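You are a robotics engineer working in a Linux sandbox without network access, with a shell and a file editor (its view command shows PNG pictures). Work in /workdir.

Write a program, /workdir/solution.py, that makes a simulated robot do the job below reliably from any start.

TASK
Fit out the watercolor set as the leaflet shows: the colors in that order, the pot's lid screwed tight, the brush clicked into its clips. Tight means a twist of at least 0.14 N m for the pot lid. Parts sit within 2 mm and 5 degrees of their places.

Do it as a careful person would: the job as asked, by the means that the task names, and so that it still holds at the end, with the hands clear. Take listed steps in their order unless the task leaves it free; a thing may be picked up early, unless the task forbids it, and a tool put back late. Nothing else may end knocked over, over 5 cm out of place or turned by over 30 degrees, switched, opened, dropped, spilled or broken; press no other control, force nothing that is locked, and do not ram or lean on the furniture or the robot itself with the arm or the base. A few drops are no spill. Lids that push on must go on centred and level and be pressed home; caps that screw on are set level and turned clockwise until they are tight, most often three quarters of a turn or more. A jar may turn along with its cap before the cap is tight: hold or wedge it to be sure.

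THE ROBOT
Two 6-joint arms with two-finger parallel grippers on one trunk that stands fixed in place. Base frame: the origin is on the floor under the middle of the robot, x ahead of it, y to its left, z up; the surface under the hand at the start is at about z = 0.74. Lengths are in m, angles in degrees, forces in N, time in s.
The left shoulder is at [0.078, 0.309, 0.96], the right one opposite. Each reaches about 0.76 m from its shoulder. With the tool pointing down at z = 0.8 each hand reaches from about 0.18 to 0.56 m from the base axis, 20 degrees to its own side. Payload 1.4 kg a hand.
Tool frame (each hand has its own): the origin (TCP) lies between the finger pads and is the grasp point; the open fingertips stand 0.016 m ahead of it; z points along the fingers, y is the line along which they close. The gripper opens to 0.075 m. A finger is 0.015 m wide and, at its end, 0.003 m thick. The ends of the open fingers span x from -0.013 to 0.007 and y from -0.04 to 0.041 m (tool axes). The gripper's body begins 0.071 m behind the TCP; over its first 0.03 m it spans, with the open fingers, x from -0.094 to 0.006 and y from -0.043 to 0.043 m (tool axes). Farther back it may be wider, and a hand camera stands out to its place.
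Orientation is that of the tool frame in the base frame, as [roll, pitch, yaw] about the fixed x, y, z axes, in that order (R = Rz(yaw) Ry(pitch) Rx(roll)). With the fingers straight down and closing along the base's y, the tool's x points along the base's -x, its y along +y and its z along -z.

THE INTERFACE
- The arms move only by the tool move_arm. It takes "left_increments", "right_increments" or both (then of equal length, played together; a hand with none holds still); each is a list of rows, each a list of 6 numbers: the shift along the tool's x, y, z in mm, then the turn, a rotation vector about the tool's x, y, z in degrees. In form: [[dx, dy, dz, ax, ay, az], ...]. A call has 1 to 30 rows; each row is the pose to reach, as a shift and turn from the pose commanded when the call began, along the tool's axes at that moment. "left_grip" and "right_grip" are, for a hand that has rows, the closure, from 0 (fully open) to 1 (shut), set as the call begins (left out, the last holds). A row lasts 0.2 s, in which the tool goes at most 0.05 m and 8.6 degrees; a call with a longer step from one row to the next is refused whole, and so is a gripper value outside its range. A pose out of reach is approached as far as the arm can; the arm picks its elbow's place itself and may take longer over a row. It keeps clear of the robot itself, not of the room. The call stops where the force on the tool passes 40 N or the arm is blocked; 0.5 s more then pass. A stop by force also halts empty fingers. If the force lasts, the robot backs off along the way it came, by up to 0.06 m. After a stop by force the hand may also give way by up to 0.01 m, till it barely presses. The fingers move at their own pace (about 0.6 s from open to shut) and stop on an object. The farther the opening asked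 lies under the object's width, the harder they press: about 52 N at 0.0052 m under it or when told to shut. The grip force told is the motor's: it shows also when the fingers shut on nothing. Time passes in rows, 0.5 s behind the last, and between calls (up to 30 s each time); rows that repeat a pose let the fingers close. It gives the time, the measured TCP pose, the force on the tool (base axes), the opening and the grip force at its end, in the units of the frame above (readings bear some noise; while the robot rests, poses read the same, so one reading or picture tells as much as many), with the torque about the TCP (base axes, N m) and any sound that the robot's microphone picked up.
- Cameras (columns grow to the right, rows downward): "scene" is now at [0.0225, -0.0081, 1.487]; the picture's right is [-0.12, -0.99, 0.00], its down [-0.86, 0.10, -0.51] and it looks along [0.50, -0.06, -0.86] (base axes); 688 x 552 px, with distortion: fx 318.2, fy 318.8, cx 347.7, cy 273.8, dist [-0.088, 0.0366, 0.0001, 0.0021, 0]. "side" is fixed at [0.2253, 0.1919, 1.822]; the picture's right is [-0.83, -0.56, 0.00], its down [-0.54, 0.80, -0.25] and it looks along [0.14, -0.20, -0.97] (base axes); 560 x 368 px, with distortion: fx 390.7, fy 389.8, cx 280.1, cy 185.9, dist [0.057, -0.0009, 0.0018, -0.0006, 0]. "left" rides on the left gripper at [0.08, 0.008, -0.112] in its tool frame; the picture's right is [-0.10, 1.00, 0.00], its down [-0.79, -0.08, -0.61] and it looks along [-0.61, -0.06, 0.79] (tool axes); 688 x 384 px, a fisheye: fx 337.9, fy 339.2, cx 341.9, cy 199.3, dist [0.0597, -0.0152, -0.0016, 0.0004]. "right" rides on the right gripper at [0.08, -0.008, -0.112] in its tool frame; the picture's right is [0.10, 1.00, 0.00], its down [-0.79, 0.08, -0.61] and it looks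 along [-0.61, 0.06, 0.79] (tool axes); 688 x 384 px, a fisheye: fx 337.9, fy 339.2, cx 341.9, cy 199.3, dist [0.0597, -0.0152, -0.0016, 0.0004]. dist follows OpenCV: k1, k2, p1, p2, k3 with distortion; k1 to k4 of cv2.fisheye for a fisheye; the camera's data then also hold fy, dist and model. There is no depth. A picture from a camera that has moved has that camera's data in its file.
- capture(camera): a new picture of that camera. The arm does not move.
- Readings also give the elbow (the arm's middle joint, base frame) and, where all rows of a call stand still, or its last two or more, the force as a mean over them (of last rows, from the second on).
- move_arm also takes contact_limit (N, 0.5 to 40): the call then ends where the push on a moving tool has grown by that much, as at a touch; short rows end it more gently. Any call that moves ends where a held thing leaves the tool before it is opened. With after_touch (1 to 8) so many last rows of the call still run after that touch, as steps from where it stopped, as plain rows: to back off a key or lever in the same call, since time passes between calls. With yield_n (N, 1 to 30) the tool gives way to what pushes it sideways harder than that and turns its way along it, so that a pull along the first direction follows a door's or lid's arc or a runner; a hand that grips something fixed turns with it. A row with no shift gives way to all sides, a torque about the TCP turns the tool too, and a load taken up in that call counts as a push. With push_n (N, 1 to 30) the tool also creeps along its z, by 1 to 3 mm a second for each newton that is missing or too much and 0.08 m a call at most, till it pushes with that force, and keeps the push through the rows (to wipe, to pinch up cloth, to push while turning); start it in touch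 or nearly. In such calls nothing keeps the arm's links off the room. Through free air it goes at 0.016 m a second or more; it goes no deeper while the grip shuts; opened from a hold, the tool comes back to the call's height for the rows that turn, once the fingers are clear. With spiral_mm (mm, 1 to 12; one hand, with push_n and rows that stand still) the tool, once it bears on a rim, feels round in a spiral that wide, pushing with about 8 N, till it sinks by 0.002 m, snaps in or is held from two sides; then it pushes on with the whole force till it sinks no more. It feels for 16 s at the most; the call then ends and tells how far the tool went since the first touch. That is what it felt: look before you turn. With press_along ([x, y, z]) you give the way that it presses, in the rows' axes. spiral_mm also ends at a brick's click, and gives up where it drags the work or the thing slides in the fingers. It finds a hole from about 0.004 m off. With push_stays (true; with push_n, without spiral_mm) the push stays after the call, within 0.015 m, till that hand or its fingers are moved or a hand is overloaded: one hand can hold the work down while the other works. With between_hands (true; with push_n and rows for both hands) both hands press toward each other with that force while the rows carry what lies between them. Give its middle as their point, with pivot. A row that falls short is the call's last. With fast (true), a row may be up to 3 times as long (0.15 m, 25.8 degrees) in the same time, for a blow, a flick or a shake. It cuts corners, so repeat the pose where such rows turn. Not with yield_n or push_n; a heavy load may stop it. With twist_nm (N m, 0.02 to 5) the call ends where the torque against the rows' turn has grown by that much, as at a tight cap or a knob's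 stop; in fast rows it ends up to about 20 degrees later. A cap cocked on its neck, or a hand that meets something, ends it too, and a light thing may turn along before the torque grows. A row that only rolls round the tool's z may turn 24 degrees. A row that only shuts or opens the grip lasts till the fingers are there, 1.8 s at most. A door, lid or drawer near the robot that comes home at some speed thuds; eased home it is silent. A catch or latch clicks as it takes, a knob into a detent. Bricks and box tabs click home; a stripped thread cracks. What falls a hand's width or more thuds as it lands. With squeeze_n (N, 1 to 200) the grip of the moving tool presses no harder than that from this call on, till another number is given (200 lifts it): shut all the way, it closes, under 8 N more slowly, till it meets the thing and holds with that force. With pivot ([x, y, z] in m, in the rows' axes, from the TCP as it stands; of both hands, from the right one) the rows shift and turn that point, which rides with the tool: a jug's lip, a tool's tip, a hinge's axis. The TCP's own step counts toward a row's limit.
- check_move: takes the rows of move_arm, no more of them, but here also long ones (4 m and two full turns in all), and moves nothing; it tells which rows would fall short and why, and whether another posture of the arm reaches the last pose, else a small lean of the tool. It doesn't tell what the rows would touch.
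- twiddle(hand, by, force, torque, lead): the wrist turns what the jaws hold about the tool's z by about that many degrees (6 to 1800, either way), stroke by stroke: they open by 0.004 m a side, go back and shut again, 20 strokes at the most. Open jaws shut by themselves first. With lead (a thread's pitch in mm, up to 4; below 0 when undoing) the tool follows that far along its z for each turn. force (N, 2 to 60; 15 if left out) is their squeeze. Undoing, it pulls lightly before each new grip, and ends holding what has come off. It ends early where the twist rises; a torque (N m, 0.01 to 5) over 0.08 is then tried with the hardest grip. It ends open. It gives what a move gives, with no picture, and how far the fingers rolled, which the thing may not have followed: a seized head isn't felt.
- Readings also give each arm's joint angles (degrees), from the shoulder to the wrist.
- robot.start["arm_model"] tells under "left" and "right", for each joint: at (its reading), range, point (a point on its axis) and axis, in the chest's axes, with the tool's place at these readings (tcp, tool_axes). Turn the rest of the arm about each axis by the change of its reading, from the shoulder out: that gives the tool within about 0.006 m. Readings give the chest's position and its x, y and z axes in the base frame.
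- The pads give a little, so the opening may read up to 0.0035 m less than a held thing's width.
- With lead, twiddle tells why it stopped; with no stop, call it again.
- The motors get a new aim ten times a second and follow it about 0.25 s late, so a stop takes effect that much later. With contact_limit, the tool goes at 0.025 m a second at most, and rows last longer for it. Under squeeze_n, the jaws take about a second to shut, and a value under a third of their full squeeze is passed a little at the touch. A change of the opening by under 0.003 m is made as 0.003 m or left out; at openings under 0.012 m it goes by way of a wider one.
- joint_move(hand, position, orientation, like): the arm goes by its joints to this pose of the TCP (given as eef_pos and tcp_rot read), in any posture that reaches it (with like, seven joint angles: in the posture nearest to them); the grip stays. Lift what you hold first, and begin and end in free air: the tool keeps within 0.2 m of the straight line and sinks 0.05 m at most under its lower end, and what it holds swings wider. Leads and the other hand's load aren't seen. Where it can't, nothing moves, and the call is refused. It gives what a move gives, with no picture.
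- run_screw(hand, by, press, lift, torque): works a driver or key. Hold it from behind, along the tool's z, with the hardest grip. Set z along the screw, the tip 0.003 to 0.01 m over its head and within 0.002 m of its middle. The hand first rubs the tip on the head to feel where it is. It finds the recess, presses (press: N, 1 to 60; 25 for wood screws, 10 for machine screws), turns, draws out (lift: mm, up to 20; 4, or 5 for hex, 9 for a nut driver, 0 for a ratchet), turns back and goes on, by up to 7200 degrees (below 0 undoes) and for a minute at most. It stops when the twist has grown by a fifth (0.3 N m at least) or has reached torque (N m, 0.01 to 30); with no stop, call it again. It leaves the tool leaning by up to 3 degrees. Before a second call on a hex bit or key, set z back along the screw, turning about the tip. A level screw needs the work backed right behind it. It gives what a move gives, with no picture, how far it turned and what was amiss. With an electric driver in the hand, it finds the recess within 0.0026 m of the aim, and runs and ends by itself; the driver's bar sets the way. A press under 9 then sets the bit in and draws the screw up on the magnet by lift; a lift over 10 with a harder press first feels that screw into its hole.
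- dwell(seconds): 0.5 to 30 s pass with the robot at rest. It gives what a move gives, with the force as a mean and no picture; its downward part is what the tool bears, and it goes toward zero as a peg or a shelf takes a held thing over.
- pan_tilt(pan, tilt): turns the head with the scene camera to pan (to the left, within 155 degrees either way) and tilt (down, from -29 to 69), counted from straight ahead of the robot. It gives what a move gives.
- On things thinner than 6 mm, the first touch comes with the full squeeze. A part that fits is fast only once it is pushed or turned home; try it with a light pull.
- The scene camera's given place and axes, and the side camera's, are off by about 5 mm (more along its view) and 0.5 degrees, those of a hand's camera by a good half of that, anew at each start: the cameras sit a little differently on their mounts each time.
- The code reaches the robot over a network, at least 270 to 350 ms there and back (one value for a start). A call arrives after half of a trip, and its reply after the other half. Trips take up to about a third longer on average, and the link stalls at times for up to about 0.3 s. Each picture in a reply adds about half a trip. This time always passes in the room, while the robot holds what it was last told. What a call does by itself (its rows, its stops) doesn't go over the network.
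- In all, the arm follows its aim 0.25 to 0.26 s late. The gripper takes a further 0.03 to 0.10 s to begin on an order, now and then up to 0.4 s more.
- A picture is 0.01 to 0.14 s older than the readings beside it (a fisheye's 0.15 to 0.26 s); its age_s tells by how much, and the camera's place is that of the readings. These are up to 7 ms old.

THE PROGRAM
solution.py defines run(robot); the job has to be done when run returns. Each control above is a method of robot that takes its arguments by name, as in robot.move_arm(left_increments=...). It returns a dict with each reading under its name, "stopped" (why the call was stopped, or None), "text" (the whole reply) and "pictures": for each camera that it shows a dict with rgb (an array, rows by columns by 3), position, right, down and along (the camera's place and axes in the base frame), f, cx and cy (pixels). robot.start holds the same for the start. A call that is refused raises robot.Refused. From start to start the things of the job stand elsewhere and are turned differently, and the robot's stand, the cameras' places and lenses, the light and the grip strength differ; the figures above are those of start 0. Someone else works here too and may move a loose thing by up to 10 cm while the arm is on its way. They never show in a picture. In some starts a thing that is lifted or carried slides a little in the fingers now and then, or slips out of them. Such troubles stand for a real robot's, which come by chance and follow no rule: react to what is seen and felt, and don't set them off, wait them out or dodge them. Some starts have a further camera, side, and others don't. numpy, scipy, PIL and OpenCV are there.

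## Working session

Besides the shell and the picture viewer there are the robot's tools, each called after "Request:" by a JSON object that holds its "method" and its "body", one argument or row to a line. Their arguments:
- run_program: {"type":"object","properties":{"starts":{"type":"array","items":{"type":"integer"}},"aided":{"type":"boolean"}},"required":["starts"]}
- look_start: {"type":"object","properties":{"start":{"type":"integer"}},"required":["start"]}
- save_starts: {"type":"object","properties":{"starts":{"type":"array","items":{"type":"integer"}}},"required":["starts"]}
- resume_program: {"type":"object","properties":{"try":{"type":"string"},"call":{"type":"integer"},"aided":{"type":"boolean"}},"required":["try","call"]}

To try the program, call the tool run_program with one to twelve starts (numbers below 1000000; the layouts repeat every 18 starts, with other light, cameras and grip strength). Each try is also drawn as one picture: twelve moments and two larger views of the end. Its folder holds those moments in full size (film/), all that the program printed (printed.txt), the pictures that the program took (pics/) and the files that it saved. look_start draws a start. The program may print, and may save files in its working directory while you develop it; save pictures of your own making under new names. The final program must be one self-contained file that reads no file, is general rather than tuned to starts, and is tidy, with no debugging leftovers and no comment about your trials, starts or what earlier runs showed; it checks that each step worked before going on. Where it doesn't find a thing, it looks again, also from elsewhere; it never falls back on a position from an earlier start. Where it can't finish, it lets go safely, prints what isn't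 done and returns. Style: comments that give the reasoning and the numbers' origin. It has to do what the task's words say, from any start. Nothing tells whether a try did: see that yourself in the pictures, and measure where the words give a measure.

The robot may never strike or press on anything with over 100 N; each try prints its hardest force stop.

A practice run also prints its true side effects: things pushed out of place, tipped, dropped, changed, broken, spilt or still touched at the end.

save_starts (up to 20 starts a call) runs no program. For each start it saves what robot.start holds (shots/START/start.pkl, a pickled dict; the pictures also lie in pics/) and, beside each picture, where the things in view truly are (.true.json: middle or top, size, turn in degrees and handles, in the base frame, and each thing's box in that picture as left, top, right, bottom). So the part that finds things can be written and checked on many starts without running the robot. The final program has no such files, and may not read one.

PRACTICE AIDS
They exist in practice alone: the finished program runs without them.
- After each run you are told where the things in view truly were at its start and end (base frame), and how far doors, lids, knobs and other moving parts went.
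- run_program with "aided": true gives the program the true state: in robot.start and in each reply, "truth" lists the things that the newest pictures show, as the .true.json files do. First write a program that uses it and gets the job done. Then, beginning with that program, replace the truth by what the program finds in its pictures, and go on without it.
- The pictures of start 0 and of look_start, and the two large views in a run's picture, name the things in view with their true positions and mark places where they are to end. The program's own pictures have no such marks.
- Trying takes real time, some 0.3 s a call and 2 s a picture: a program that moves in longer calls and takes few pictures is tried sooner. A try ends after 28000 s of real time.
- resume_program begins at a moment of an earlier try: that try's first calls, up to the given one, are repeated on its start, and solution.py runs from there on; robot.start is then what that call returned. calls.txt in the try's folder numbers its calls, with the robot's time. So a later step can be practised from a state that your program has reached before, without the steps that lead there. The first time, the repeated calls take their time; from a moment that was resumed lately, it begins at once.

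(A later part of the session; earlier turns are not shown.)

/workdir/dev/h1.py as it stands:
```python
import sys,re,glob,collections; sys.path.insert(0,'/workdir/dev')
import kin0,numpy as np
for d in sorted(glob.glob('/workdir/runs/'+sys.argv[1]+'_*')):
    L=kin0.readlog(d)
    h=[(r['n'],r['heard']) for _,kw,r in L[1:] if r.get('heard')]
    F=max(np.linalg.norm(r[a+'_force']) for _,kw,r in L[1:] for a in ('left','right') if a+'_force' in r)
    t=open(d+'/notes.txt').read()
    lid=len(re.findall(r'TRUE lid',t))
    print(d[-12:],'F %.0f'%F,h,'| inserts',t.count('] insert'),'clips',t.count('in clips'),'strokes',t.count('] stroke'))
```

Request:
{"method": "run_program", "body": {
  "starts": [300,301,302,303,304,305,306,307,308,309],
  "aided": false
}}

```text
start 300: the program ran to its end; ended at 1487 s after 674 calls; force stops 0; side effects: none; picture: runs/042_start300/film.png
truly, at the start (base frame, m): paint set block middle [0.508, -0.08, 0.755], turned 9.0 degrees; pan rack middle [0.53, 0.154, 0.754], turned -89.0 degrees; pan rack middle [0.615, 0.133, 0.754], turned -178.0 degrees; watercolor cake middle [0.456, 0.127, 0.755], turned -92.0 degrees; watercolor cake middle [0.363, 0.196, 0.755], turned 84.0 degrees; watercolor cake middle [0.456, 0.179, 0.755], turned -86.0 degrees; watercolor cake middle [0.703, 0.076, 0.747], turned -70.0 degrees; watercolor cake middle [0.7, -0.032, 0.747], turned -169.0 degrees; watercolor cake middle [0.361, -0.025, 0.747], turned -17.0 degrees; watercolor cake middle [0.44, 0.28, 0.749], turned -95.0 degrees; watercolor cake middle [0.567, 0.272, 0.752], turned -179.0 degrees; water pot middle [0.412, -0.22, 0.763], turned 107.0 degrees; mixing dish middle [0.528, -0.33, 0.757], turned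 12.0 degrees; pot lid middle [0.592, -0.251, 0.754], turned 69.0 degrees; travel brush middle [0.425, -0.335, 0.761], turned -90.0 degrees; brush and pot board middle [0.5, -0.345, 0.751], turned -90.0 degrees
truly, at the end (base frame, m): paint set block middle [0.509, -0.08, 0.755], turned 9.0 degrees; pan rack middle [0.465, -0.042, 0.759], turned 9.0 degrees; pan rack middle [0.473, -0.101, 0.759], turned -171.0 degrees; watercolor cake middle [0.428, -0.047, 0.768], turned 8.0 degrees; watercolor cake middle [0.453, -0.043, 0.768], turned -172.0 degrees; watercolor cake middle [0.477, -0.04, 0.768], turned 8.0 degrees; watercolor cake middle [0.502, -0.036, 0.768], turned -171.0 degrees; watercolor cake middle [0.436, -0.106, 0.768], turned -171.0 degrees; watercolor cake middle [0.461, -0.103, 0.768], turned 9.0 degrees; watercolor cake middle [0.486, -0.099, 0.768], turned 9.0 degrees; watercolor cake middle [0.51, -0.095, 0.768], turned 9.0 degrees; water pot middle [0.568, -0.027, 0.776], turned 42.0 degrees; mixing dish middle [0.576, -0.089, 0.762], turned 9.0 degrees; pot lid middle [0.568, -0.027, 0.795], turned -129.0 degrees; travel brush middle [0.508, -0.145, 0.769], turned 8.0 degrees; yellow t-shirt middle [0.522, -0.623, 0.762], its own corners (two of the hem, then the upper outer ends) [[0.471, -0.63, 0.745], [0.49, -0.621, 0.742], [0.56, -0.68, 0.741], [0.438, -0.545, 0.741]], the middle of its top edge [0.57, -0.579, 0.742], 22% lying open
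Setback: the red cake isn't where it was
Setback: the pink cake lies otherwise than was thought
Setback: the lid doesn't sit right
The set is fitted out.

start 301: the program ran to its end; ended at 1361 s after 595 calls; force stops 0; side effects: none; picture: runs/042_start301/film.png
truly, at the start (base frame, m): paint set block middle [0.574, 0.015, 0.755], turned -90.0 degrees; pan rack middle [0.578, 0.258, 0.754], turned 94.0 degrees; pan rack middle [0.728, 0.03, 0.746], turned 86.0 degrees; watercolor cake middle [0.516, 0.227, 0.755], turned -93.0 degrees; watercolor cake middle [0.418, 0.381, 0.747], turned 147.0 degrees; watercolor cake middle [0.516, 0.279, 0.755], turned -87.0 degrees; watercolor cake middle [0.374, 0.32, 0.747], turned -143.0 degrees; watercolor cake middle [0.453, 0.158, 0.755], turned -109.0 degrees; watercolor cake middle [0.432, 0.307, 0.755], turned 114.0 degrees; watercolor cake middle [0.555, 0.379, 0.751], turned -176.0 degrees; watercolor cake middle [0.605, 0.361, 0.755], turned 122.0 degrees; water pot middle [0.71, -0.263, 0.763], turned -35.0 degrees; mixing dish middle [0.518, -0.239, 0.757], turned 93.0 degrees; pot lid middle [0.425, -0.082, 0.746], turned -165.0 degrees; travel brush middle [0.475, -0.235, 0.761], turned -90.0 degrees; pan board middle [0.55, 0.253, 0.744], turned -90.0 degrees
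truly, at the end (base frame, m): paint set block middle [0.573, 0.016, 0.755], turned -90.0 degrees; pan rack middle [0.557, 0.053, 0.759], turned 90.0 degrees; pan rack middle [0.618, 0.054, 0.759], turned 90.0 degrees; watercolor cake middle [0.618, 0.092, 0.768], turned -90.0 degrees; watercolor cake middle [0.617, 0.067, 0.768], turned 90.0 degrees; watercolor cake middle [0.617, 0.042, 0.768], turned -90.0 degrees; watercolor cake middle [0.618, 0.016, 0.768], turned -90.0 degrees; watercolor cake middle [0.557, 0.091, 0.768], turned 90.0 degrees; watercolor cake middle [0.557, 0.066, 0.768], turned -90.0 degrees; watercolor cake middle [0.557, 0.041, 0.768], turned 90.0 degrees; watercolor cake middle [0.557, 0.016, 0.768], turned 90.0 degrees; water pot middle [0.618, -0.05, 0.776], turned -114.0 degrees; mixing dish middle [0.553, -0.049, 0.762], turned -90.0 degrees; pot lid middle [0.618, -0.05, 0.795], turned -44.0 degrees; travel brush middle [0.509, 0.026, 0.769], turned -90.0 degrees; yellow t-shirt middle [0.572, -0.523, 0.762], its own corners (two of the hem, then the upper outer ends) [[0.521, -0.53, 0.745], [0.54, -0.521, 0.742], [0.61, -0.58, 0.741], [0.488, -0.445, 0.741]], the middle of its top edge [0.62, -0.479, 0.742], 22% lying open
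Setback: the rack doesn't sit right
Setback: the green cake lies otherwise than was thought
The set is fitted out.

start 302: the program ran to its end; ended at 1299 s after 597 calls; force stops 0; side effects: none; picture: runs/042_start302/film.png
truly, at the start (base frame, m): paint set block middle [0.448, -0.058, 0.755], turned -85.0 degrees; pan rack middle [0.443, 0.194, 0.754], turned -88.0 degrees; pan rack middle [0.594, -0.005, 0.746], turned 89.0 degrees; watercolor cake middle [0.393, 0.171, 0.755], turned 79.0 degrees; watercolor cake middle [0.514, 0.31, 0.754], turned 4.0 degrees; watercolor cake middle [0.368, 0.218, 0.755], turned -85.0 degrees; watercolor cake middle [0.228, 0.189, 0.747], turned -38.0 degrees; watercolor cake middle [0.237, -0.157, 0.747], turned -69.0 degrees; watercolor cake middle [0.28, 0.219, 0.755], turned 22.0 degrees; watercolor cake middle [0.39, 0.29, 0.755], turned 149.0 degrees; watercolor cake middle [0.511, 0.19, 0.755], turned 1.0 degrees; water pot middle [0.668, -0.288, 0.763], turned -67.0 degrees; mixing dish middle [0.363, -0.284, 0.757], turned 167.0 degrees; pot lid middle [0.572, -0.237, 0.746], turned -71.0 degrees; travel brush middle [0.311, -0.319, 0.761], turned -77.0 degrees; pan board middle [0.403, 0.193, 0.744], turned -88.0 degrees
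truly, at the end (base frame, m): paint set block middle [0.448, -0.058, 0.755], turned -85.0 degrees; pan rack middle [0.428, -0.022, 0.759], turned -85.0 degrees; pan rack middle [0.488, -0.016, 0.759], turned -85.0 degrees; watercolor cake middle [0.485, 0.021, 0.768], turned 95.0 degrees; watercolor cake middle [0.487, -0.004, 0.768], turned -85.0 degrees; watercolor cake middle [0.489, -0.029, 0.768], turned -85.0 degrees; watercolor cake middle [0.492, -0.054, 0.768], turned -85.0 degrees; watercolor cake middle [0.425, 0.015, 0.768], turned -85.0 degrees; watercolor cake middle [0.428, -0.009, 0.768], turned -85.0 degrees; watercolor cake middle [0.429, -0.034, 0.768], turned 95.0 degrees; watercolor cake middle [0.432, -0.059, 0.768], turned -85.0 degrees; water pot middle [0.498, -0.119, 0.776], turned -109.0 degrees; mixing dish middle [0.435, -0.125, 0.762], turned 59.0 degrees; pot lid middle [0.498, -0.119, 0.795], turned -96.0 degrees; travel brush middle [0.383, -0.054, 0.769], turned -84.0 degrees; yellow t-shirt middle [0.422, -0.573, 0.762], its own corners (two of the hem, then the upper outer ends) [[0.371, -0.58, 0.745], [0.39, -0.571, 0.742], [0.46, -0.63, 0.741], [0.338, -0.495, 0.741]], the middle of its top edge [0.47, -0.529, 0.742], 22% lying open
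Setback: the yellow cake isn't where it was
The set is fitted out.

start 303: the program ran to its end; ended at 1391 s after 640 calls; force stops 0; side effects: none; picture: runs/042_start303/film.png
truly, at the start (base frame, m): paint set block middle [0.47, -0.106, 0.755], turned -91.0 degrees; pan rack middle [0.473, 0.185, 0.754], turned -90.0 degrees; pan rack middle [0.642, -0.026, 0.746], turned 30.0 degrees; watercolor cake middle [0.406, 0.098, 0.755], turned 11.0 degrees; watercolor cake middle [0.669, 0.13, 0.747], turned 72.0 degrees; watercolor cake middle [0.415, 0.175, 0.755], turned -86.0 degrees; watercolor cake middle [0.5, 0.104, 0.755], turned 82.0 degrees; watercolor cake middle [0.292, -0.106, 0.747], turned 109.0 degrees; watercolor cake middle [0.302, 0.235, 0.752], turned 101.0 degrees; watercolor cake middle [0.407, 0.27, 0.752], turned -17.0 degrees; watercolor cake middle [0.328, 0.024, 0.747], turned 81.0 degrees; water pot middle [0.557, -0.267, 0.767], turned -39.0 degrees; mixing dish middle [0.465, -0.341, 0.757], turned 85.0 degrees; pot lid middle [0.537, -0.43, 0.754], turned 174.0 degrees; travel brush middle [0.366, -0.363, 0.761], turned -81.0 degrees; pan board middle [0.45, 0.15, 0.744], turned -89.0 degrees
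truly, at the end (base frame, m): paint set block middle [0.47, -0.106, 0.755], turned -91.0 degrees; pan rack middle [0.455, -0.068, 0.759], turned -91.0 degrees; pan rack middle [0.515, -0.069, 0.759], turned -91.0 degrees; watercolor cake middle [0.515, -0.031, 0.768], turned 89.0 degrees; watercolor cake middle [0.514, -0.057, 0.768], turned -91.0 degrees; watercolor cake middle [0.514, -0.081, 0.768], turned -92.0 degrees; watercolor cake middle [0.514, -0.107, 0.768], turned -91.0 degrees; watercolor cake middle [0.456, -0.03, 0.768], turned -91.0 degrees; watercolor cake middle [0.455, -0.056, 0.768], turned 89.0 degrees; watercolor cake middle [0.455, -0.081, 0.768], turned -91.0 degrees; watercolor cake middle [0.454, -0.106, 0.768], turned -91.0 degrees; water pot middle [0.514, -0.172, 0.776], turned -74.0 degrees; mixing dish middle [0.449, -0.171, 0.762], turned 69.0 degrees; pot lid middle [0.514, -0.172, 0.795], turned -39.0 degrees; travel brush middle [0.407, -0.095, 0.769], turned -91.0 degrees; brush and pot board middle [0.438, -0.362, 0.751], turned -82.0 degrees
Setback: the dish isn't where it was
The set is fitted out.

start 304: the program ran to its end; ended at 1506 s after 679 calls; force stops 0; side effects: none; picture: runs/042_start304/film.png
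truly, at the start (base frame, m): paint set block middle [0.5, -0.163, 0.755], turned -88.0 degrees; pan rack middle [0.489, 0.099, 0.754], turned -88.0 degrees; pan rack middle [0.644, 0.022, 0.746], turned 85.0 degrees; watercolor cake middle [0.416, 0.07, 0.755], turned -91.0 degrees; watercolor cake middle [0.347, 0.001, 0.755], turned 50.0 degrees; watercolor cake middle [0.436, 0.123, 0.755], turned 157.0 degrees; watercolor cake middle [0.292, -0.18, 0.747], turned 173.0 degrees; watercolor cake middle [0.331, -0.053, 0.747], turned 79.0 degrees; watercolor cake middle [0.558, 0.205, 0.755], turned 112.0 degrees; watercolor cake middle [0.474, 0.205, 0.755], turned 125.0 degrees; watercolor cake middle [0.446, 0.262, 0.747], turned -168.0 degrees; water pot middle [0.618, -0.339, 0.758], turned 97.0 degrees; mixing dish middle [0.478, -0.443, 0.757], turned 55.0 degrees; pot lid middle [0.283, -0.393, 0.746], turned -40.0 degrees; travel brush middle [0.382, -0.398, 0.761], turned -91.0 degrees; pan board middle [0.449, 0.097, 0.744], turned -88.0 degrees
truly, at the end (base frame, m): paint set block middle [0.5, -0.164, 0.755], turned -88.0 degrees; pan rack middle [0.482, -0.126, 0.759], turned -88.0 degrees; pan rack middle [0.542, -0.124, 0.759], turned -88.0 degrees; watercolor cake middle [0.54, -0.086, 0.768], turned -88.0 degrees; watercolor cake middle [0.541, -0.112, 0.768], turned -88.0 degrees; watercolor cake middle [0.542, -0.137, 0.768], turned -88.0 degrees; watercolor cake middle [0.543, -0.162, 0.768], turned 93.0 degrees; watercolor cake middle [0.481, -0.088, 0.768], turned 92.0 degrees; watercolor cake middle [0.482, -0.113, 0.768], turned 91.0 degrees; watercolor cake middle [0.483, -0.138, 0.768], turned 92.0 degrees; watercolor cake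 middle [0.484, -0.163, 0.768], turned -88.0 degrees; water pot middle [0.547, -0.227, 0.776], turned 68.0 degrees; mixing dish middle [0.483, -0.23, 0.762], turned -27.0 degrees; pot lid middle [0.547, -0.227, 0.795], turned -80.0 degrees; travel brush middle [0.435, -0.156, 0.769], turned -88.0 degrees; brush and pot board middle [0.456, -0.408, 0.751], turned -91.0 degrees
Setback: the brown cake isn't where it was
Setback: the pot lies otherwise than was thought
The set is fitted out.

start 305: the program ran to its end; ended at 3541 s after 1670 calls; force stops 2, the hardest at 40 N; side effects: pal board tipped; pal board on the floor; pal yellow is still touched; picture: runs/042_start305/film.png
truly, at the start (base frame, m): paint set block middle [0.409, -0.101, 0.755], turned 15.0 degrees; pan rack middle [0.44, 0.153, 0.754], turned -90.0 degrees; pan rack middle [0.558, 0.163, 0.752], turned -4.0 degrees; watercolor cake middle [0.366, 0.127, 0.755], turned -93.0 degrees; watercolor cake middle [0.53, 0.252, 0.755], turned -177.0 degrees; watercolor cake middle [0.366, 0.179, 0.755], turned -87.0 degrees; watercolor cake middle [0.525, 0.093, 0.755], turned -50.0 degrees; watercolor cake middle [0.228, -0.05, 0.747], turned 20.0 degrees; watercolor cake middle [0.247, 0.126, 0.747], turned 177.0 degrees; watercolor cake middle [0.416, 0.278, 0.747], turned 74.0 degrees; watercolor cake middle [0.309, 0.305, 0.747], turned -129.0 degrees; water pot middle [0.607, -0.221, 0.763], turned 94.0 degrees; mixing dish middle [0.409, -0.318, 0.757], turned 41.0 degrees; pot lid middle [0.554, -0.443, 0.746], turned 150.0 degrees; travel brush middle [0.303, -0.36, 0.761], turned -80.0 degrees; pan board middle [0.4, 0.153, 0.744], turned -90.0 degrees
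truly, at the end (base frame, m): paint set block middle [0.389, -0.152, 0.755], turned 163.0 degrees; pan rack middle [0.43, -0.147, 0.759], turned -17.0 degrees; pan rack middle [0.413, -0.205, 0.759], turned 163.0 degrees; watercolor cake middle [0.079, 0.089, 0.149], turned 35.0 degrees; watercolor cake middle [0.425, -0.209, 0.768], turned -17.0 degrees; watercolor cake middle [0.401, -0.202, 0.768], turned 163.0 degrees; watercolor cake middle [0.377, -0.195, 0.768], turned 163.0 degrees; watercolor cake middle [0.466, -0.158, 0.768], turned 163.0 degrees; watercolor cake middle [0.442, -0.151, 0.768], turned -17.0 degrees; watercolor cake middle [0.418, -0.143, 0.768], turned 163.0 degrees; watercolor cake middle [0.394, -0.136, 0.768], turned 163.0 degrees; water pot middle [0.321, -0.596, 0.76], turned -46.0 degrees; mixing dish middle [0.331, -0.114, 0.762], turned -3.0 degrees; pot lid middle [0.335, -0.583, 0.761], turned 149.0 degrees; travel brush middle [0.416, -0.093, 0.769], turned 164.0 degrees; pan board middle [0.345, 0.325, 0.744], turned -92.0 degrees
how where it was
Setback: the block doesn't show where it was
Setback: the block doesn't show where it was
Setback: the block doesn't show where it was
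Setback: the right arm was stopped: stopped in row 3 (right hand): the held thing left the tool; the commanded pose is now the measured one
Setback: the brush is out of reach
Setback: the block doesn't show where it was
Setback: the block doesn't show where it was
Setback: the block doesn't show where it was
Setback: the block doesn't show where it was
Setback: the right arm was stopped: stopped in row 14 (right hand): the held thing left the tool; the commanded pose is now the measured one
Setback: the block doesn't show where it was
Setback: the block doesn't show where it was
Setback: the block doesn't show where it was
Setback: the block doesn't show where it was
Setback: the right arm was stopped: stopped in row 10 (right hand): the held thing left the tool; the commanded pose is now the measured one
Setback: the block doesn't show where it was
Setback: the block doesn't show where it was
Setback: the right arm was stopped: stopped in row 4 (right hand): the held thing left the tool; the commanded pose is now the measured one
Setback: the block doesn't show where it was
Setback: the block doesn't show where it was
Setback: the block doesn't show where it was
Setback: the block doesn't show where it was
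Setback: the right arm was stopped: stopped in row 6 (right hand): the held thing left the tool; the commanded pose is now the measured one
Setback: the block doesn't show where it was
Setback: the block doesn't show where it was
Setback: the block doesn't show where it was
Setback: the block doesn't show where it was
Setback: the block doesn't show where it was
Setback: the block doesn't show where it was
Setback: the right arm was stopped: stopped in row 10 (right hand): the force on the tool passed its limit at 40 N (the readings are from after the stop); the commanded pose is now the measured one
Setback: the right arm was stopped: stopped in row 19 (right hand): the held thing left the tool; the commanded pose is now the measured one
Setback: the block doesn't show where it was
Setback: the block doesn't show where it was
Setback: the right arm was stopped: stopped in row 17 (right hand): the force on the tool passed its limit at 40 N (the readings are from after the stop); the commanded pose is now the measured one
Setback: the block doesn't show where it was
Not done: the brush isn't in its place

start 306: the program ran to its end; ended at 1585 s after 722 calls; force stops 0; side effects: none; picture: runs/042_start306/film.png
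truly, at the start (base frame, m): paint set block middle [0.464, -0.128, 0.755], turned 179.0 degrees; pan rack middle [0.49, 0.153, 0.754], turned -90.0 degrees; pan rack middle [0.617, 0.121, 0.751], turned 50.0 degrees; watercolor cake middle [0.437, 0.098, 0.755], turned 174.0 degrees; watercolor cake middle [0.39, 0.318, 0.747], turned -38.0 degrees; watercolor cake middle [0.432, 0.203, 0.755], turned -106.0 degrees; watercolor cake middle [0.293, -0.087, 0.747], turned -145.0 degrees; watercolor cake middle [0.347, 0.232, 0.755], turned 100.0 degrees; watercolor cake middle [0.644, -0.149, 0.747], turned 96.0 degrees; watercolor cake middle [0.431, 0.27, 0.752], turned 12.0 degrees; watercolor cake middle [0.514, 0.317, 0.747], turned 103.0 degrees; water pot middle [0.644, -0.215, 0.763], turned 35.0 degrees; mixing dish middle [0.449, -0.296, 0.757], turned 27.0 degrees; pot lid middle [0.681, -0.304, 0.746], turned 173.0 degrees; travel brush middle [0.375, -0.335, 0.761], turned -90.0 degrees; pan board middle [0.45, 0.153, 0.744], turned -90.0 degrees
truly, at the end (base frame, m): paint set block middle [0.464, -0.128, 0.755], turned 179.0 degrees; pan rack middle [0.502, -0.113, 0.759], turned 179.0 degrees; pan rack middle [0.501, -0.172, 0.759], turned -1.0 degrees; watercolor cake middle [0.539, -0.173, 0.768], turned 179.0 degrees; watercolor cake middle [0.513, -0.172, 0.768], turned 178.0 degrees; watercolor cake middle [0.489, -0.172, 0.768], turned 179.0 degrees; watercolor cake middle [0.464, -0.172, 0.768], turned 179.0 degrees; watercolor cake middle [0.54, -0.113, 0.768], turned -1.0 degrees; watercolor cake middle [0.515, -0.113, 0.768], turned -1.0 degrees; watercolor cake middle [0.49, -0.112, 0.768], turned 179.0 degrees; watercolor cake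 middle [0.465, -0.113, 0.768], turned 179.0 degrees; water pot middle [0.398, -0.17, 0.776], turned -39.0 degrees; mixing dish middle [0.399, -0.105, 0.762], turned 43.0 degrees; pot lid middle [0.398, -0.17, 0.795], turned -154.0 degrees; travel brush middle [0.476, -0.064, 0.769], turned 179.0 degrees; yellow t-shirt middle [0.472, -0.623, 0.762], its own corners (two of the hem, then the upper outer ends) [[0.421, -0.63, 0.745], [0.44, -0.621, 0.742], [0.51, -0.68, 0.741], [0.388, -0.545, 0.741]], the middle of its top edge [0.52, -0.579, 0.742], 22% lying open
Setback: the rack isn't where it was
Setback: the right arm was stopped: stopped in row 4 (right hand): the held thing left the tool; the commanded pose is now the measured one
The set is fitted out.

start 307: the program ran to its end; ended at 1659 s after 739 calls; force stops 0; side effects: none; picture: runs/042_start307/film.png
truly, at the start (base frame, m): paint set block middle [0.576, -0.112, 0.755], turned -93.0 degrees; pan rack middle [0.582, 0.155, 0.754], turned -92.0 degrees; pan rack middle [0.733, -0.022, 0.746], turned 118.0 degrees; watercolor cake middle [0.507, 0.132, 0.755], turned -95.0 degrees; watercolor cake middle [0.399, 0.006, 0.747], turned 107.0 degrees; watercolor cake middle [0.509, 0.184, 0.755], turned -89.0 degrees; watercolor cake middle [0.366, -0.245, 0.747], turned 49.0 degrees; watercolor cake middle [0.723, -0.166, 0.747], turned 89.0 degrees; watercolor cake middle [0.531, 0.083, 0.755], turned 83.0 degrees; watercolor cake middle [0.524, 0.24, 0.755], turned -27.0 degrees; watercolor cake middle [0.401, -0.079, 0.747], turned -43.0 degrees; water pot middle [0.428, -0.192, 0.763], turned 63.0 degrees; mixing dish middle [0.538, -0.394, 0.757], turned 83.0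 degrees; pot lid middle [0.628, -0.482, 0.746], turned 47.0 degrees; travel brush middle [0.475, -0.335, 0.761], turned -90.0 degrees; pan board middle [0.542, 0.157, 0.744], turned -92.0 degrees
truly, at the end (base frame, m): paint set block middle [0.575, -0.112, 0.755], turned -93.0 degrees; pan rack middle [0.621, -0.076, 0.759], turned -93.0 degrees; pan rack middle [0.56, -0.073, 0.759], turned -93.0 degrees; watercolor cake middle [0.623, -0.038, 0.768], turned -93.0 degrees; watercolor cake middle [0.622, -0.063, 0.768], turned 87.0 degrees; watercolor cake middle [0.62, -0.088, 0.768], turned 87.0 degrees; watercolor cake middle [0.619, -0.114, 0.768], turned 87.0 degrees; watercolor cake middle [0.562, -0.035, 0.768], turned 88.0 degrees; watercolor cake middle [0.56, -0.06, 0.768], turned 87.0 degrees; watercolor cake middle [0.559, -0.086, 0.768], turned -93.0 degrees; watercolor cake middle [0.558, -0.11, 0.768], turned 87.0 degrees; water pot middle [0.616, -0.18, 0.776], turned -35.0 degrees; mixing dish middle [0.552, -0.176, 0.762], turned 126.0 degrees; pot lid middle [0.616, -0.18, 0.795], turned -106.0 degrees; travel brush middle [0.511, -0.099, 0.769], turned -93.0 degrees; yellow t-shirt middle [0.572, -0.623, 0.762], its own corners (two of the hem, then the upper outer ends) [[0.521, -0.63, 0.745], [0.54, -0.621, 0.742], [0.61, -0.68, 0.741], [0.488, -0.545, 0.741]], the middle of its top edge [0.62, -0.579, 0.742], 22% lying open
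Setback: the right arm was stopped: stopped in row 4 (right hand): the held thing left the tool; the commanded pose is now the measured one
Setback: the fingers don't get hold of the blue cake
The set is fitted out.

start 308: the program ran to its end; ended at 1610 s after 730 calls; force stops 0; side effects: none; picture: runs/042_start308/film.png
truly, at the start (base frame, m): paint set block middle [0.53, -0.095, 0.755], turned -90.0 degrees; pan rack middle [0.526, 0.19, 0.754], turned -109.0 degrees; pan rack middle [0.681, -0.024, 0.746], turned 47.0 degrees; watercolor cake middle [0.514, 0.095, 0.755], turned 49.0 degrees; watercolor cake middle [0.33, -0.054, 0.747], turned -33.0 degrees; watercolor cake middle [0.459, 0.172, 0.755], turned -91.0 degrees; watercolor cake middle [0.399, 0.026, 0.751], turned -143.0 degrees; watercolor cake middle [0.683, -0.17, 0.747], turned 44.0 degrees; watercolor cake middle [0.383, -0.025, 0.747], turned -175.0 degrees; watercolor cake middle [0.462, 0.224, 0.755], turned -94.0 degrees; watercolor cake middle [0.716, 0.113, 0.747], turned -169.0 degrees; water pot middle [0.341, -0.146, 0.763], turned -113.0 degrees; mixing dish middle [0.497, -0.309, 0.757], turned -127.0 degrees; pot lid middle [0.566, -0.389, 0.754], turned 139.0 degrees; travel brush middle [0.415, -0.324, 0.761], turned -101.0 degrees; pan board middle [0.491, 0.144, 0.744], turned -94.0 degrees
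truly, at the end (base frame, m): paint set block middle [0.529, -0.096, 0.755], turned -90.0 degrees; pan rack middle [0.512, -0.058, 0.759], turned 90.0 degrees; pan rack middle [0.572, -0.058, 0.759], turned 90.0 degrees; watercolor cake middle [0.572, -0.021, 0.768], turned -91.0 degrees; watercolor cake middle [0.572, -0.046, 0.768], turned 90.0 degrees; watercolor cake middle [0.572, -0.071, 0.768], turned 90.0 degrees; watercolor cake middle [0.572, -0.096, 0.768], turned 89.0 degrees; watercolor cake middle [0.512, -0.02, 0.768], turned 90.0 degrees; watercolor cake middle [0.512, -0.045, 0.768], turned -91.0 degrees; watercolor cake middle [0.512, -0.07, 0.768], turned 90.0 degrees; watercolor cake middle [0.512, -0.095, 0.768], turned -90.0 degrees; water pot middle [0.572, -0.162, 0.776], turned 7.0 degrees; mixing dish middle [0.509, -0.161, 0.762], turned -94.0 degrees; pot lid middle [0.572, -0.162, 0.795], turned -65.0 degrees; travel brush middle [0.465, -0.086, 0.769], turned -90.0 degrees; brush and pot board middle [0.485, -0.348, 0.751], turned -101.0 degrees
Setback: the rack lies otherwise than was thought
Setback: the rack isn't where it was
Setback: the green cake doesn't go in
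Setback: the brown cake lies otherwise than was thought
The set is fitted out.

start 309: the program ran to its end; ended at 1562 s after 698 calls; force stops 0; side effects: none; picture: runs/042_start309/film.png
truly, at the start (base frame, m): paint set block middle [0.461, -0.051, 0.755], turned 102.0 degrees; pan rack middle [0.468, 0.209, 0.754], turned 93.0 degrees; pan rack middle [0.587, 0.284, 0.753], turned 167.0 degrees; watercolor cake middle [0.409, 0.179, 0.755], turned -92.0 degrees; watercolor cake middle [0.645, 0.104, 0.747], turned 122.0 degrees; watercolor cake middle [0.411, 0.262, 0.755], turned 163.0 degrees; watercolor cake middle [0.264, 0.158, 0.747], turned -133.0 degrees; watercolor cake middle [0.314, 0.042, 0.747], turned -175.0 degrees; watercolor cake middle [0.312, -0.031, 0.747], turned 90.0 degrees; watercolor cake middle [0.418, 0.334, 0.747], turned 135.0 degrees; watercolor cake middle [0.32, -0.14, 0.747], turned -140.0 degrees; water pot middle [0.619, -0.183, 0.763], turned -123.0 degrees; mixing dish middle [0.435, -0.326, 0.757], turned 178.0 degrees; pot lid middle [0.298, -0.393, 0.746], turned -165.0 degrees; travel brush middle [0.375, -0.285, 0.761], turned -90.0 degrees; pan board middle [0.442, 0.206, 0.744], turned -89.0 degrees
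truly, at the end (base frame, m): paint set block middle [0.546, -0.026, 0.755], turned 101.0 degrees; pan rack middle [0.568, -0.06, 0.759], turned 101.0 degrees; pan rack middle [0.509, -0.072, 0.759], turned 101.0 degrees; watercolor cake middle [0.516, -0.109, 0.768], turned -79.0 degrees; watercolor cake middle [0.511, -0.084, 0.768], turned 101.0 degrees; watercolor cake middle [0.507, -0.06, 0.768], turned 102.0 degrees; watercolor cake middle [0.502, -0.036, 0.768], turned -79.0 degrees; watercolor cake middle [0.575, -0.097, 0.768], turned 101.0 degrees; watercolor cake middle [0.571, -0.073, 0.768], turned 101.0 degrees; watercolor cake middle [0.566, -0.048, 0.768], turned 100.0 degrees; watercolor cake middle [0.561, -0.024, 0.768], turned -79.0 degrees; water pot middle [0.49, 0.03, 0.776], turned -157.0 degrees; mixing dish middle [0.553, 0.043, 0.762], turned 127.0 degrees; pot lid middle [0.49, 0.03, 0.795], turned 137.0 degrees; travel brush middle [0.61, -0.024, 0.769], turned 102.0 degrees; yellow t-shirt middle [0.472, -0.573, 0.762], its own corners (two of the hem, then the upper outer ends) [[0.421, -0.58, 0.745], [0.44, -0.571, 0.742], [0.51, -0.63, 0.741], [0.388, -0.495, 0.741]], the middle of its top edge [0.52, -0.529, 0.742], 22% lying open
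Setback: the left arm was stopped: stopped in row 12 (left hand): the held thing left the tool; the commanded pose is now the measured one
Setback: the left arm was stopped: stopped in row 7 (left hand): the held thing left the tool; the commanded pose is now the measured one
Setback: the block doesn't show where it was
The set is fitted out.
```

```bash
cd /workdir && head -c 2500 runs/042_start305/printed.txt; echo ...; wc -l runs/042_start305/calls.txt; ls runs/042_start305 runs/042_start305/film; ls runs/042_start305/pics | wc -l; python dev/h1.py 042 2>&1 | cut -c1-600 | head -30
```

```text
Setback: the rack doesn't sit right
Setback: the yellow cake isn't where it was
Setback: the brush doesn't sit right
Setback: the block doesn't show where it was
Setback: the right arm was stopped: stopped in row 3 (right hand): the held thing left the tool; the commanded pose is now the measured one
Setback: the block doesn't show where it was
Setback: the block doesn't show where it was
Setback: the block doesn't show where it was
Setback: the block doesn't show where it was
Setback: the block doesn't show where it was
Setback: the block doesn't show where it was
Setback: the block doesn't show where it was
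Setback: the block doesn't show where it was
Setback: the block doesn't show where it was
Setback: the right arm was stopped: stopped in row 3 (right hand): the held thing left the tool; the commanded pose is now the measured one
Setback: the brush is out of reach
Setback: the block doesn't show where it was
Setback: the block doesn't show where it was
Setback: the block doesn't show where it was
Setback: the block doesn't show where it was
Setback: the right arm was stopped: stopped in row 14 (right hand): the held thing left the tool; the commanded pose is now the measured one
Setback: the block doesn't show where it was
Setback: the block doesn't show where it was
Setback: the block doesn't show where it was
Setback: the block doesn't show where it was
Setback: the right arm was stopped: stopped in row 10 (right hand): the held thing left the tool; the commanded pose is now the measured one
Setback: the block doesn't show where it was
Setback: the block doesn't show where it was
Setback: the right arm was stopped: stopped in row 4 (right hand): the held thing left the tool; the commanded pose is now the measured one
Setback: the block doesn't show where it was
Setback: the block doesn't show where it was
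Setback: the block doesn't show where it was
Setback: the block doesn't show where it was
Setback: the right arm was stopped: stopped in row 6 (right hand): the held thing left the tool; the commanded pose is now the measured one
Setback: the block doesn't show where it was
Setback: the block doesn't show where it was
Setback: the block doesn't show where it was
Setback: the block doesn't show where it was
Setback: the block doesn't show where it was
Setback: the block doesn't show where it was
Setback: the right arm was stopped: stopped in row 10 (right hand): the force on the tool passed its limit at 40 N (the readings are from after the stop); t...
1670 runs/042_start305/calls.txt
runs/042_start305:
calls.txt
film
film.png
pics
printed.txt
solution.py

runs/042_start305/film:
00_0s.png
01_100s.png
02_436s.png
03_830s.png
04_1500s.png
05_1848s.png
06_2195s.png
07_2444s.png
08_2828s.png
09_3107s.png
10_3368s.png
11_3541s.png
888
Traceback (most recent call last):
  File "/workdir/dev/h1.py", line 4, in <module>
    L=kin0.readlog(d)
  File "/workdir/dev/kin0.py", line 53, in readlog
    with open(d+'/log.pkl','rb') as f:
         ~~~~^^^^^^^^^^^^^^^^^^^
FileNotFoundError: [Errno 2] No such file or directory: '/workdir/runs/042_start300/log.pkl'
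```

View /workdir/runs/042_start305/film.png

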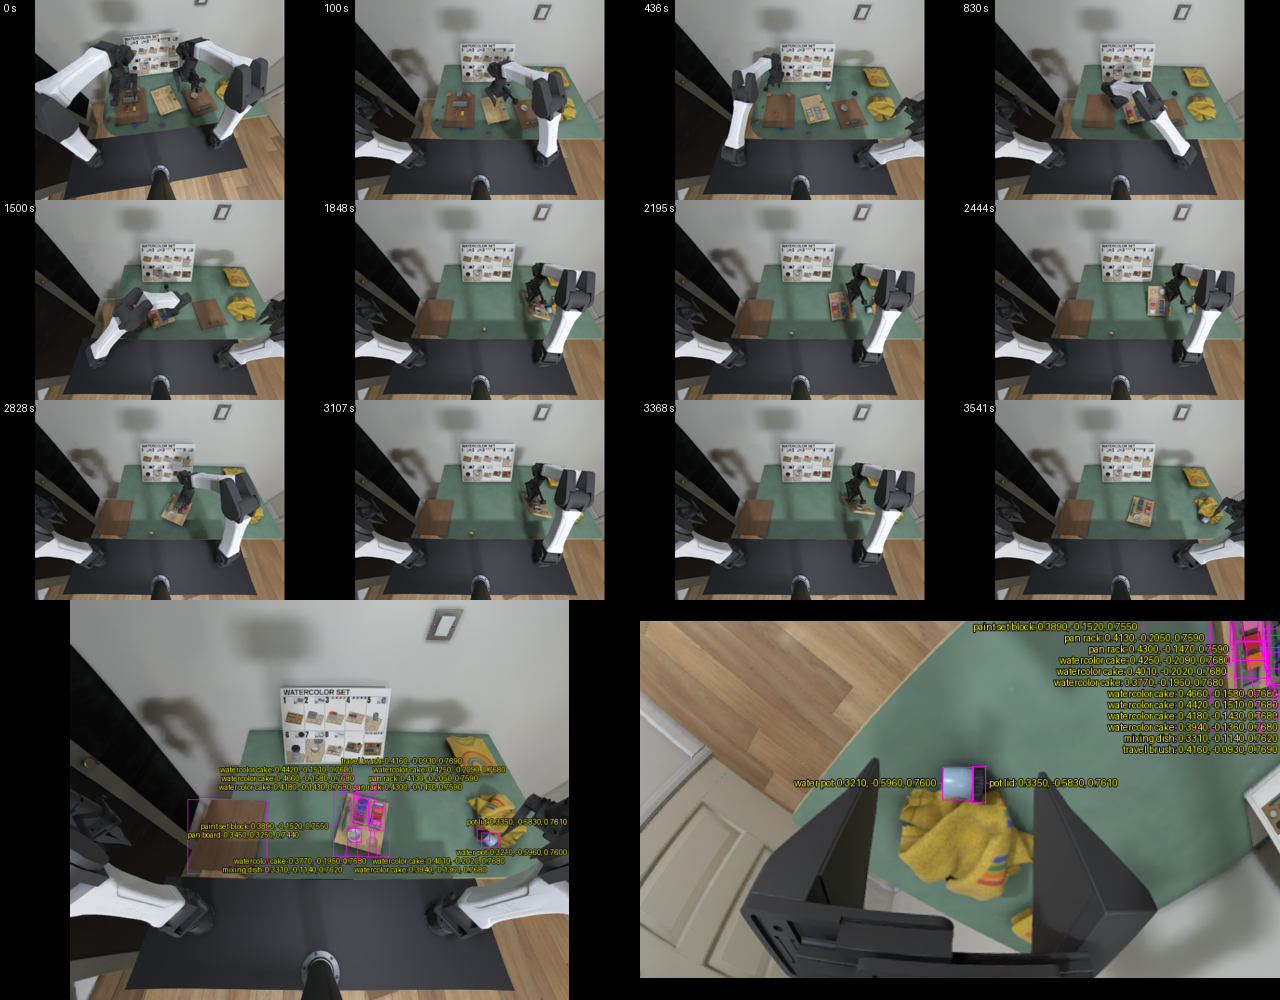

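```bash
cd /workdir && grep -n -iE "snap|click|thud|left the tool|limit" runs/042_start305/calls.txt | cut -c1-200 | head -20; sed -n 1,3p runs/042_start305/calls.txt | cut -c1-300; cat dev/dbg.py | head -80; cat dev/driver_full.py; ls runs/042_start305/pics | head
```

```text
1 1.9 s joint_move
2 3.7 s joint_move
3 5.2 s pan_tilt
"""development harness: logging, overlays, checkpoints"""
import lib, pickle, cv2, numpy as np, time, os, gzip, traceback
from lib import *
from kin0 import Log
np.set_printoptions(precision=1,suppress=True,linewidth=220)
F=[None]; R=[None]; T0=time.time()
def note(*w):
    if F[0] is None: F[0]=open('notes.txt','a')
    print('[%d]'%(R[0].n if R[0] else 0),*w,file=F[0],flush=True)
NAMES={id(getattr(lib,n)):n for n in('BLOCK','RACK','CAKE','POT','LID','DISH','BRUSH','JAR')}
for n in ('BLOCK','RACK','CAKE','POT','LID','DISH','BRUSH','JAR'):
    lib.__dict__.update({'_S%s%d'%(n,k):s for k,s in enumerate(getattr(lib,n).solids)}); NAMES.update({id(s):'_S%s%d'%(n,k) for k,s in enumerate(getattr(lib,n).solids)})
for k,v in FINGER_SOLIDS.items():
    for i,s in enumerate(v): lib.__dict__['_F%d%d'%(k,i)]=s; NAMES[id(s)]='_F%d%d'%(k,i)
def _get(p): 
    d={k:v for k,v in p.__dict__.items() if k not in('smooth','grain','open_view')}; return d
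def _set(p,d): p.__dict__.update(d)
Picture.__getstate__=_get; Picture.__setstate__=_set
Picture.__copy__=lambda p:(lambda q:(q.__dict__.update(p.__dict__),q)[1])(Picture.__new__(Picture))
Terrain.__getstate__=lambda t:dict(heights=t.heights,grown={})
class P(pickle.Pickler):
    def persistent_id(s,o):
        if isinstance(o,(Log,Replay)): return 'robot'
        return NAMES.get(id(o))
class Un(pickle.Unpickler):
    def persistent_load(s,k): return R[0] if k=='robot' else getattr(lib,k)
def dump(o,f):
    with gzip.open(f,'wb',1) as h: P(h).dump(o)
def load(f): return Un(gzip.open(f,'rb')).load()
def draw(p,items,k=2):
    im=cv2.resize(p.rgb,None,fx=k,fy=k,interpolation=cv2.INTER_CUBIC); im=np.clip(255*(im/255.)**.75,0,255).astype(np.uint8)
    for it,col in zip(items,((255,0,255),(0,255,255),(255,255,0),(255,0,0))):
        pts=find_edges(it[0],it[1],p,2,it[2] if len(it)>2 else ())[0]
        for u in p.project(apply(it[1],pts)) if len(pts) else []:
            cv2.circle(im,tuple(np.round(((u+.5)*k-.5)*16).astype(int).tolist()),12,col,-1,cv2.LINE_AA,4)
    return im
def show(tag,p,*items):
    os.makedirs('raw',exist_ok=True); dump((p,items,R[0].last.get('truth')),'raw/%04d_%s.pkl'%(R[0].n,tag))
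def wrap(robot):
    R[0]=Log(robot); return R[0]
def mark(job,name):
    dump((R[0].n,job),'ck_%04d.pkl'%R[0].n); note('MARK',name,'real %.0f'%(time.time()-T0),'clock',R[0].__dict__.get('clock'))
def restore(path):
    n,job=load(path)
    if R[0]: R[0].n=n
    new=Job.__new__(Job); fresh={p.name:p for p in [make_rack(),make_pot(),make_lid(),make_jar(),make_dish(),make_brush()]+[make_cake(*c) for c in {**WARM,**COOL}.items()]}
    for old in set(job.parts+[job.pot,job.lid,job.jar]):
        for k,v in fresh[old.name].__dict__.items():
            if k not in('T','seat','last_seen') and not k.startswith('state_') or k not in old.__dict__: setattr(old,k,v)
    job.helper=job.__dict__.get('helper'); job.refuted=job.__dict__.get("refuted",[])
    for a in job.arms: a.kin.low=np.maximum(a.kin.low,rad([-95,-60,32,-88,12,-118])); a.kin.high=np.minimum(a.kin.high,rad([95,118,168,88,168,118]))
    return job
KEY={'rack':'pan rack','cake':'watercolor cake','pot':'water pot','lid':'pot lid','dish':'mixing dish','brush':'travel brush'}
def truth(job,part,seat):
    """nearest true thing of that kind, in the true block frame"""
    tr=R[0].last.get('truth')
    if not tr: return
    b=[t for t in tr if 'block' in t['name']]
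    if not b: return
    b=b[0]; B=shift(*b['centre'][:2],.74)@rz(b['yaw']); want=apply(seat,part.middle if part.shape is not JAR else (0,0,.023))
    if part.shape is BRUSH: want=np.array([-.010,-.064,.028])
    c=[(apply(inv(B),np.array(t['centre']))-want,t) for t in tr if KEY[part.name.split()[-1]]==t['name']]
    if c:
        d,t=min(c,key=lambda e:np.linalg.norm(e[0])); note('TRUE',part.name,d*1e3,'tilt',t['tilt'],'yaw',round((t['yaw']-b['yaw']+90)%180-90,1),t['foot_top_z'])
lib.note=note; lib.show=show; lib.truth=truth; lib.mark=mark
def tr(*names):
    for t in R[0].last.get('truth') or []:
        if any(n in t['name'] for n in names) and 'board' not in t['name']: note('   T',t['name'],t['centre'],'yaw',t['yaw'],'tilt',t['tilt'],t['foot_top_z'],{k:v for k,v in t.items() if k not in('name','centre','yaw','tilt','foot_top_z','box','size')} or '')
def extra(reply):
    return [l for l in reply['text'].split('\n') if not l.startswith(('left_','right_','clock','chest','head','right joints','left joints'))]
def guarded(f):
    try: f()
    except Exception: note('CRASH',traceback.format_exc())
    note('END real %.0f'%(time.time()-T0))
class Done(BaseException): pass
class Replay:
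    """plays a run's log back, for offline debugging"""
    class Refused(Exception): pass
    def __init__(s,run):
        import kin0
import sys; sys.path.insert(0,'/workdir/dev')
from dbg import *
import lib
def run(robot):
    guarded(lambda: lib.run(wrap(robot)),5000,20)
000_left.json
000_left.png
000_right.json
000_right.png
000_scene.json
000_scene.png
000_side.json
000_side.png
005_scene.json
005_scene.png
```

```bash
cd /workdir && awk '$2>1380 && $2<1640' runs/042_start305/calls.txt | cut -c1-60 | paste - - - - | column -t | head -50; cat runs/042_start305/pics/005_scene.json; ls runs/042_start305/pics | grep png | awk -F_ '$1>600 && $1<760' | tr '\n' ' '
```

```text
{"position": [0.0248, 0.0001, 1.4889], "right": [0.001, -1.0, 0.0], "down": [-0.8478, -0.0009, -0.5303], "along": [0.5303, 0.0005, -0.8478], "f": 311.8, "cx": 347.7, "cy": 273.8, "fy": 312.4, "dist": [-0.088, 0.0366, 0.0001, 0.0021, 0], "model": "radial", "age_s": 0.03}601_right.png 605_right.png 611_right.png 619_right.png 621_right.png 623_right.png 625_right.png 630_right.png 633_right.png 637_right.png 649_right.png 656_right.png 663_right.png 671_right.png 677_right.png 684_right.png 691_right.png 698_right.png 706_right.png 710_scene.png 715_right.png 717_right.png 720_right.png 722_right.png 724_right.png 726_right.png 731_right.png 734_right.png 744_left.png 747_left.png 751_left.png 756_left.png bash: column: command not found
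```

```bash
cd /workdir && awk '$1>=596 && $1<=775 {printf "%s:%s:%s  ", $1,$2,substr($4,1,4)}' runs/042_start305/calls.txt; echo; python - <<'E'
import cv2,numpy as np
d='/workdir/runs/042_start305/pics/'
names=['637_right','649_right','656_right','663_right','671_right','677_right','684_right','691_right','698_right','706_right','710_scene','715_right']
ims=[]
for n in names:
    im=cv2.imread(d+n+'.png'); im=cv2.resize(im,(516,288)); cv2.putText(im,n,(5,18),0,.6,(0,255,255),2); ims.append(im)
cv2.imwrite('/workdir/tmp/a.png',np.vstack([np.hstack(ims[i:i+3]) for i in range(0,12,3)]))
E
```

```text
596:1314.0:move  597:1316.3:move  598:1318.8:move  599:1319.1:capt  600:1321.4:move  601:1323.6:move  602:1325.8:move  603:1328.1:move  604:1330.5:move  605:1332.8:move  606:1333.3:capt  607:1335.5:move  608:1337.9:move  609:1340.4:move  610:1342.9:move  611:1345.4:move  612:1347.5:move  613:1347.8:capt  614:1350.0:move  615:1352.5:move  616:1354.8:move  617:1357.2:move  618:1359.3:move  619:1359.8:capt  620:1362.1:move  621:1364.6:move  622:1367.0:move  623:1369.5:move  624:1372.0:move  625:1374.3:move  626:1374.8:capt  627:1377.1:move  628:1378.9:move  629:1381.6:move  630:1383.8:move  631:1386.1:move  632:1388.4:move  633:1388.8:capt  634:1391.2:move  635:1393.7:move  636:1396.1:move  637:1398.6:move  638:1401.0:move  639:1403.4:move  640:1403.7:capt  641:1406.0:move  642:1408.5:move  643:1411.0:move  644:1413.3:move  645:1415.6:move  646:1417.7:move  647:1418.0:capt  648:1421.1:move  649:1422.2:join  650:1423.5:pan_  651:1423.9:capt  652:1426.2:move  653:1429.1:move  654:1430.2:join  655:1433.1:move  656:1433.5:capt  657:1437.1:move  658:1437.5:capt  659:1441.2:move  660:1444.4:move  661:1444.8:capt  662:1447.4:move  663:1447.8:capt  664:1454.7:move  665:1455.1:capt  666:1457.3:move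  667:1457.7:capt  668:1460.8:move  669:1462.8:move  670:1463.9:move  671:1465.2:move  672:1465.5:capt  673:1467.6:move  674:1471.5:move  675:1471.9:capt  676:1475.6:move  677:1476.7:move  678:1478.0:move  679:1480.7:move  680:1484.2:move  681:1487.2:move  682:1488.3:join  683:1492.6:move  684:1496.7:move  685:1497.1:capt  686:1499.8:move  687:1500.1:capt  688:1503.0:move  689:1504.0:move  690:1505.3:move  691:1505.7:capt  692:1507.8:move  693:1511.8:move  694:1515.5:move  695:1519.1:move  696:1519.5:capt  697:1524.8:move  698:1525.8:join  699:1527.2:pan_  700:1527.6:capt  701:1531.4:move  702:1531.8:capt  703:1534.9:move  704:1536.0:move  705:1537.7:move  706:1540.4:move  707:1545.2:move  708:1546.3:join  709:1549.4:move  710:1552.5:move  711:1552.8:capt  712:1556.1:move  713:1556.4:capt  714:1560.4:move  715:1563.7:move  716:1564.7:move  717:1566.0:move  718:1566.3:capt  719:1569.1:move  720:1573.2:move  721:1577.0:move  722:1577.4:capt  723:1582.4:move  724:1583.5:join  725:1584.9:pan_  726:1585.3:capt  727:1589.9:move  728:1590.3:capt  729:1593.9:move  730:1595.0:move  731:1596.7:move  732:1599.5:move  733:1604.1:move  734:1604.6:capt  735:1606.8:move  736:1607.2:capt  737:1610.1:move  738:1611.1:move  739:1612.4:move  740:1612.7:capt  741:1614.9:move  742:1619.5:move  743:1619.8:capt  744:1625.1:move  745:1626.2:join  746:1627.5:pan_  747:1628.0:capt  748:1633.2:move  749:1633.6:capt  750:1637.3:move  751:1638.3:move  752:1639.8:move  753:1642.5:move  754:1646.1:move  755:1646.6:capt  756:1649.6:move  757:1650.0:capt  758:1652.7:move  759:1653.7:move  760:1655.0:move  761:1655.3:capt  762:1657.4:move  763:1660.3:move  764:1660.7:capt  765:1665.6:move  766:1666.7:join  767:1668.1:pan_  768:1668.4:capt  769:1672.6:move  770:1673.0:capt  771:1676.2:move  772:1677.3:move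  773:1678.6:move  774:1681.4:move  775:1686.9:move  
```

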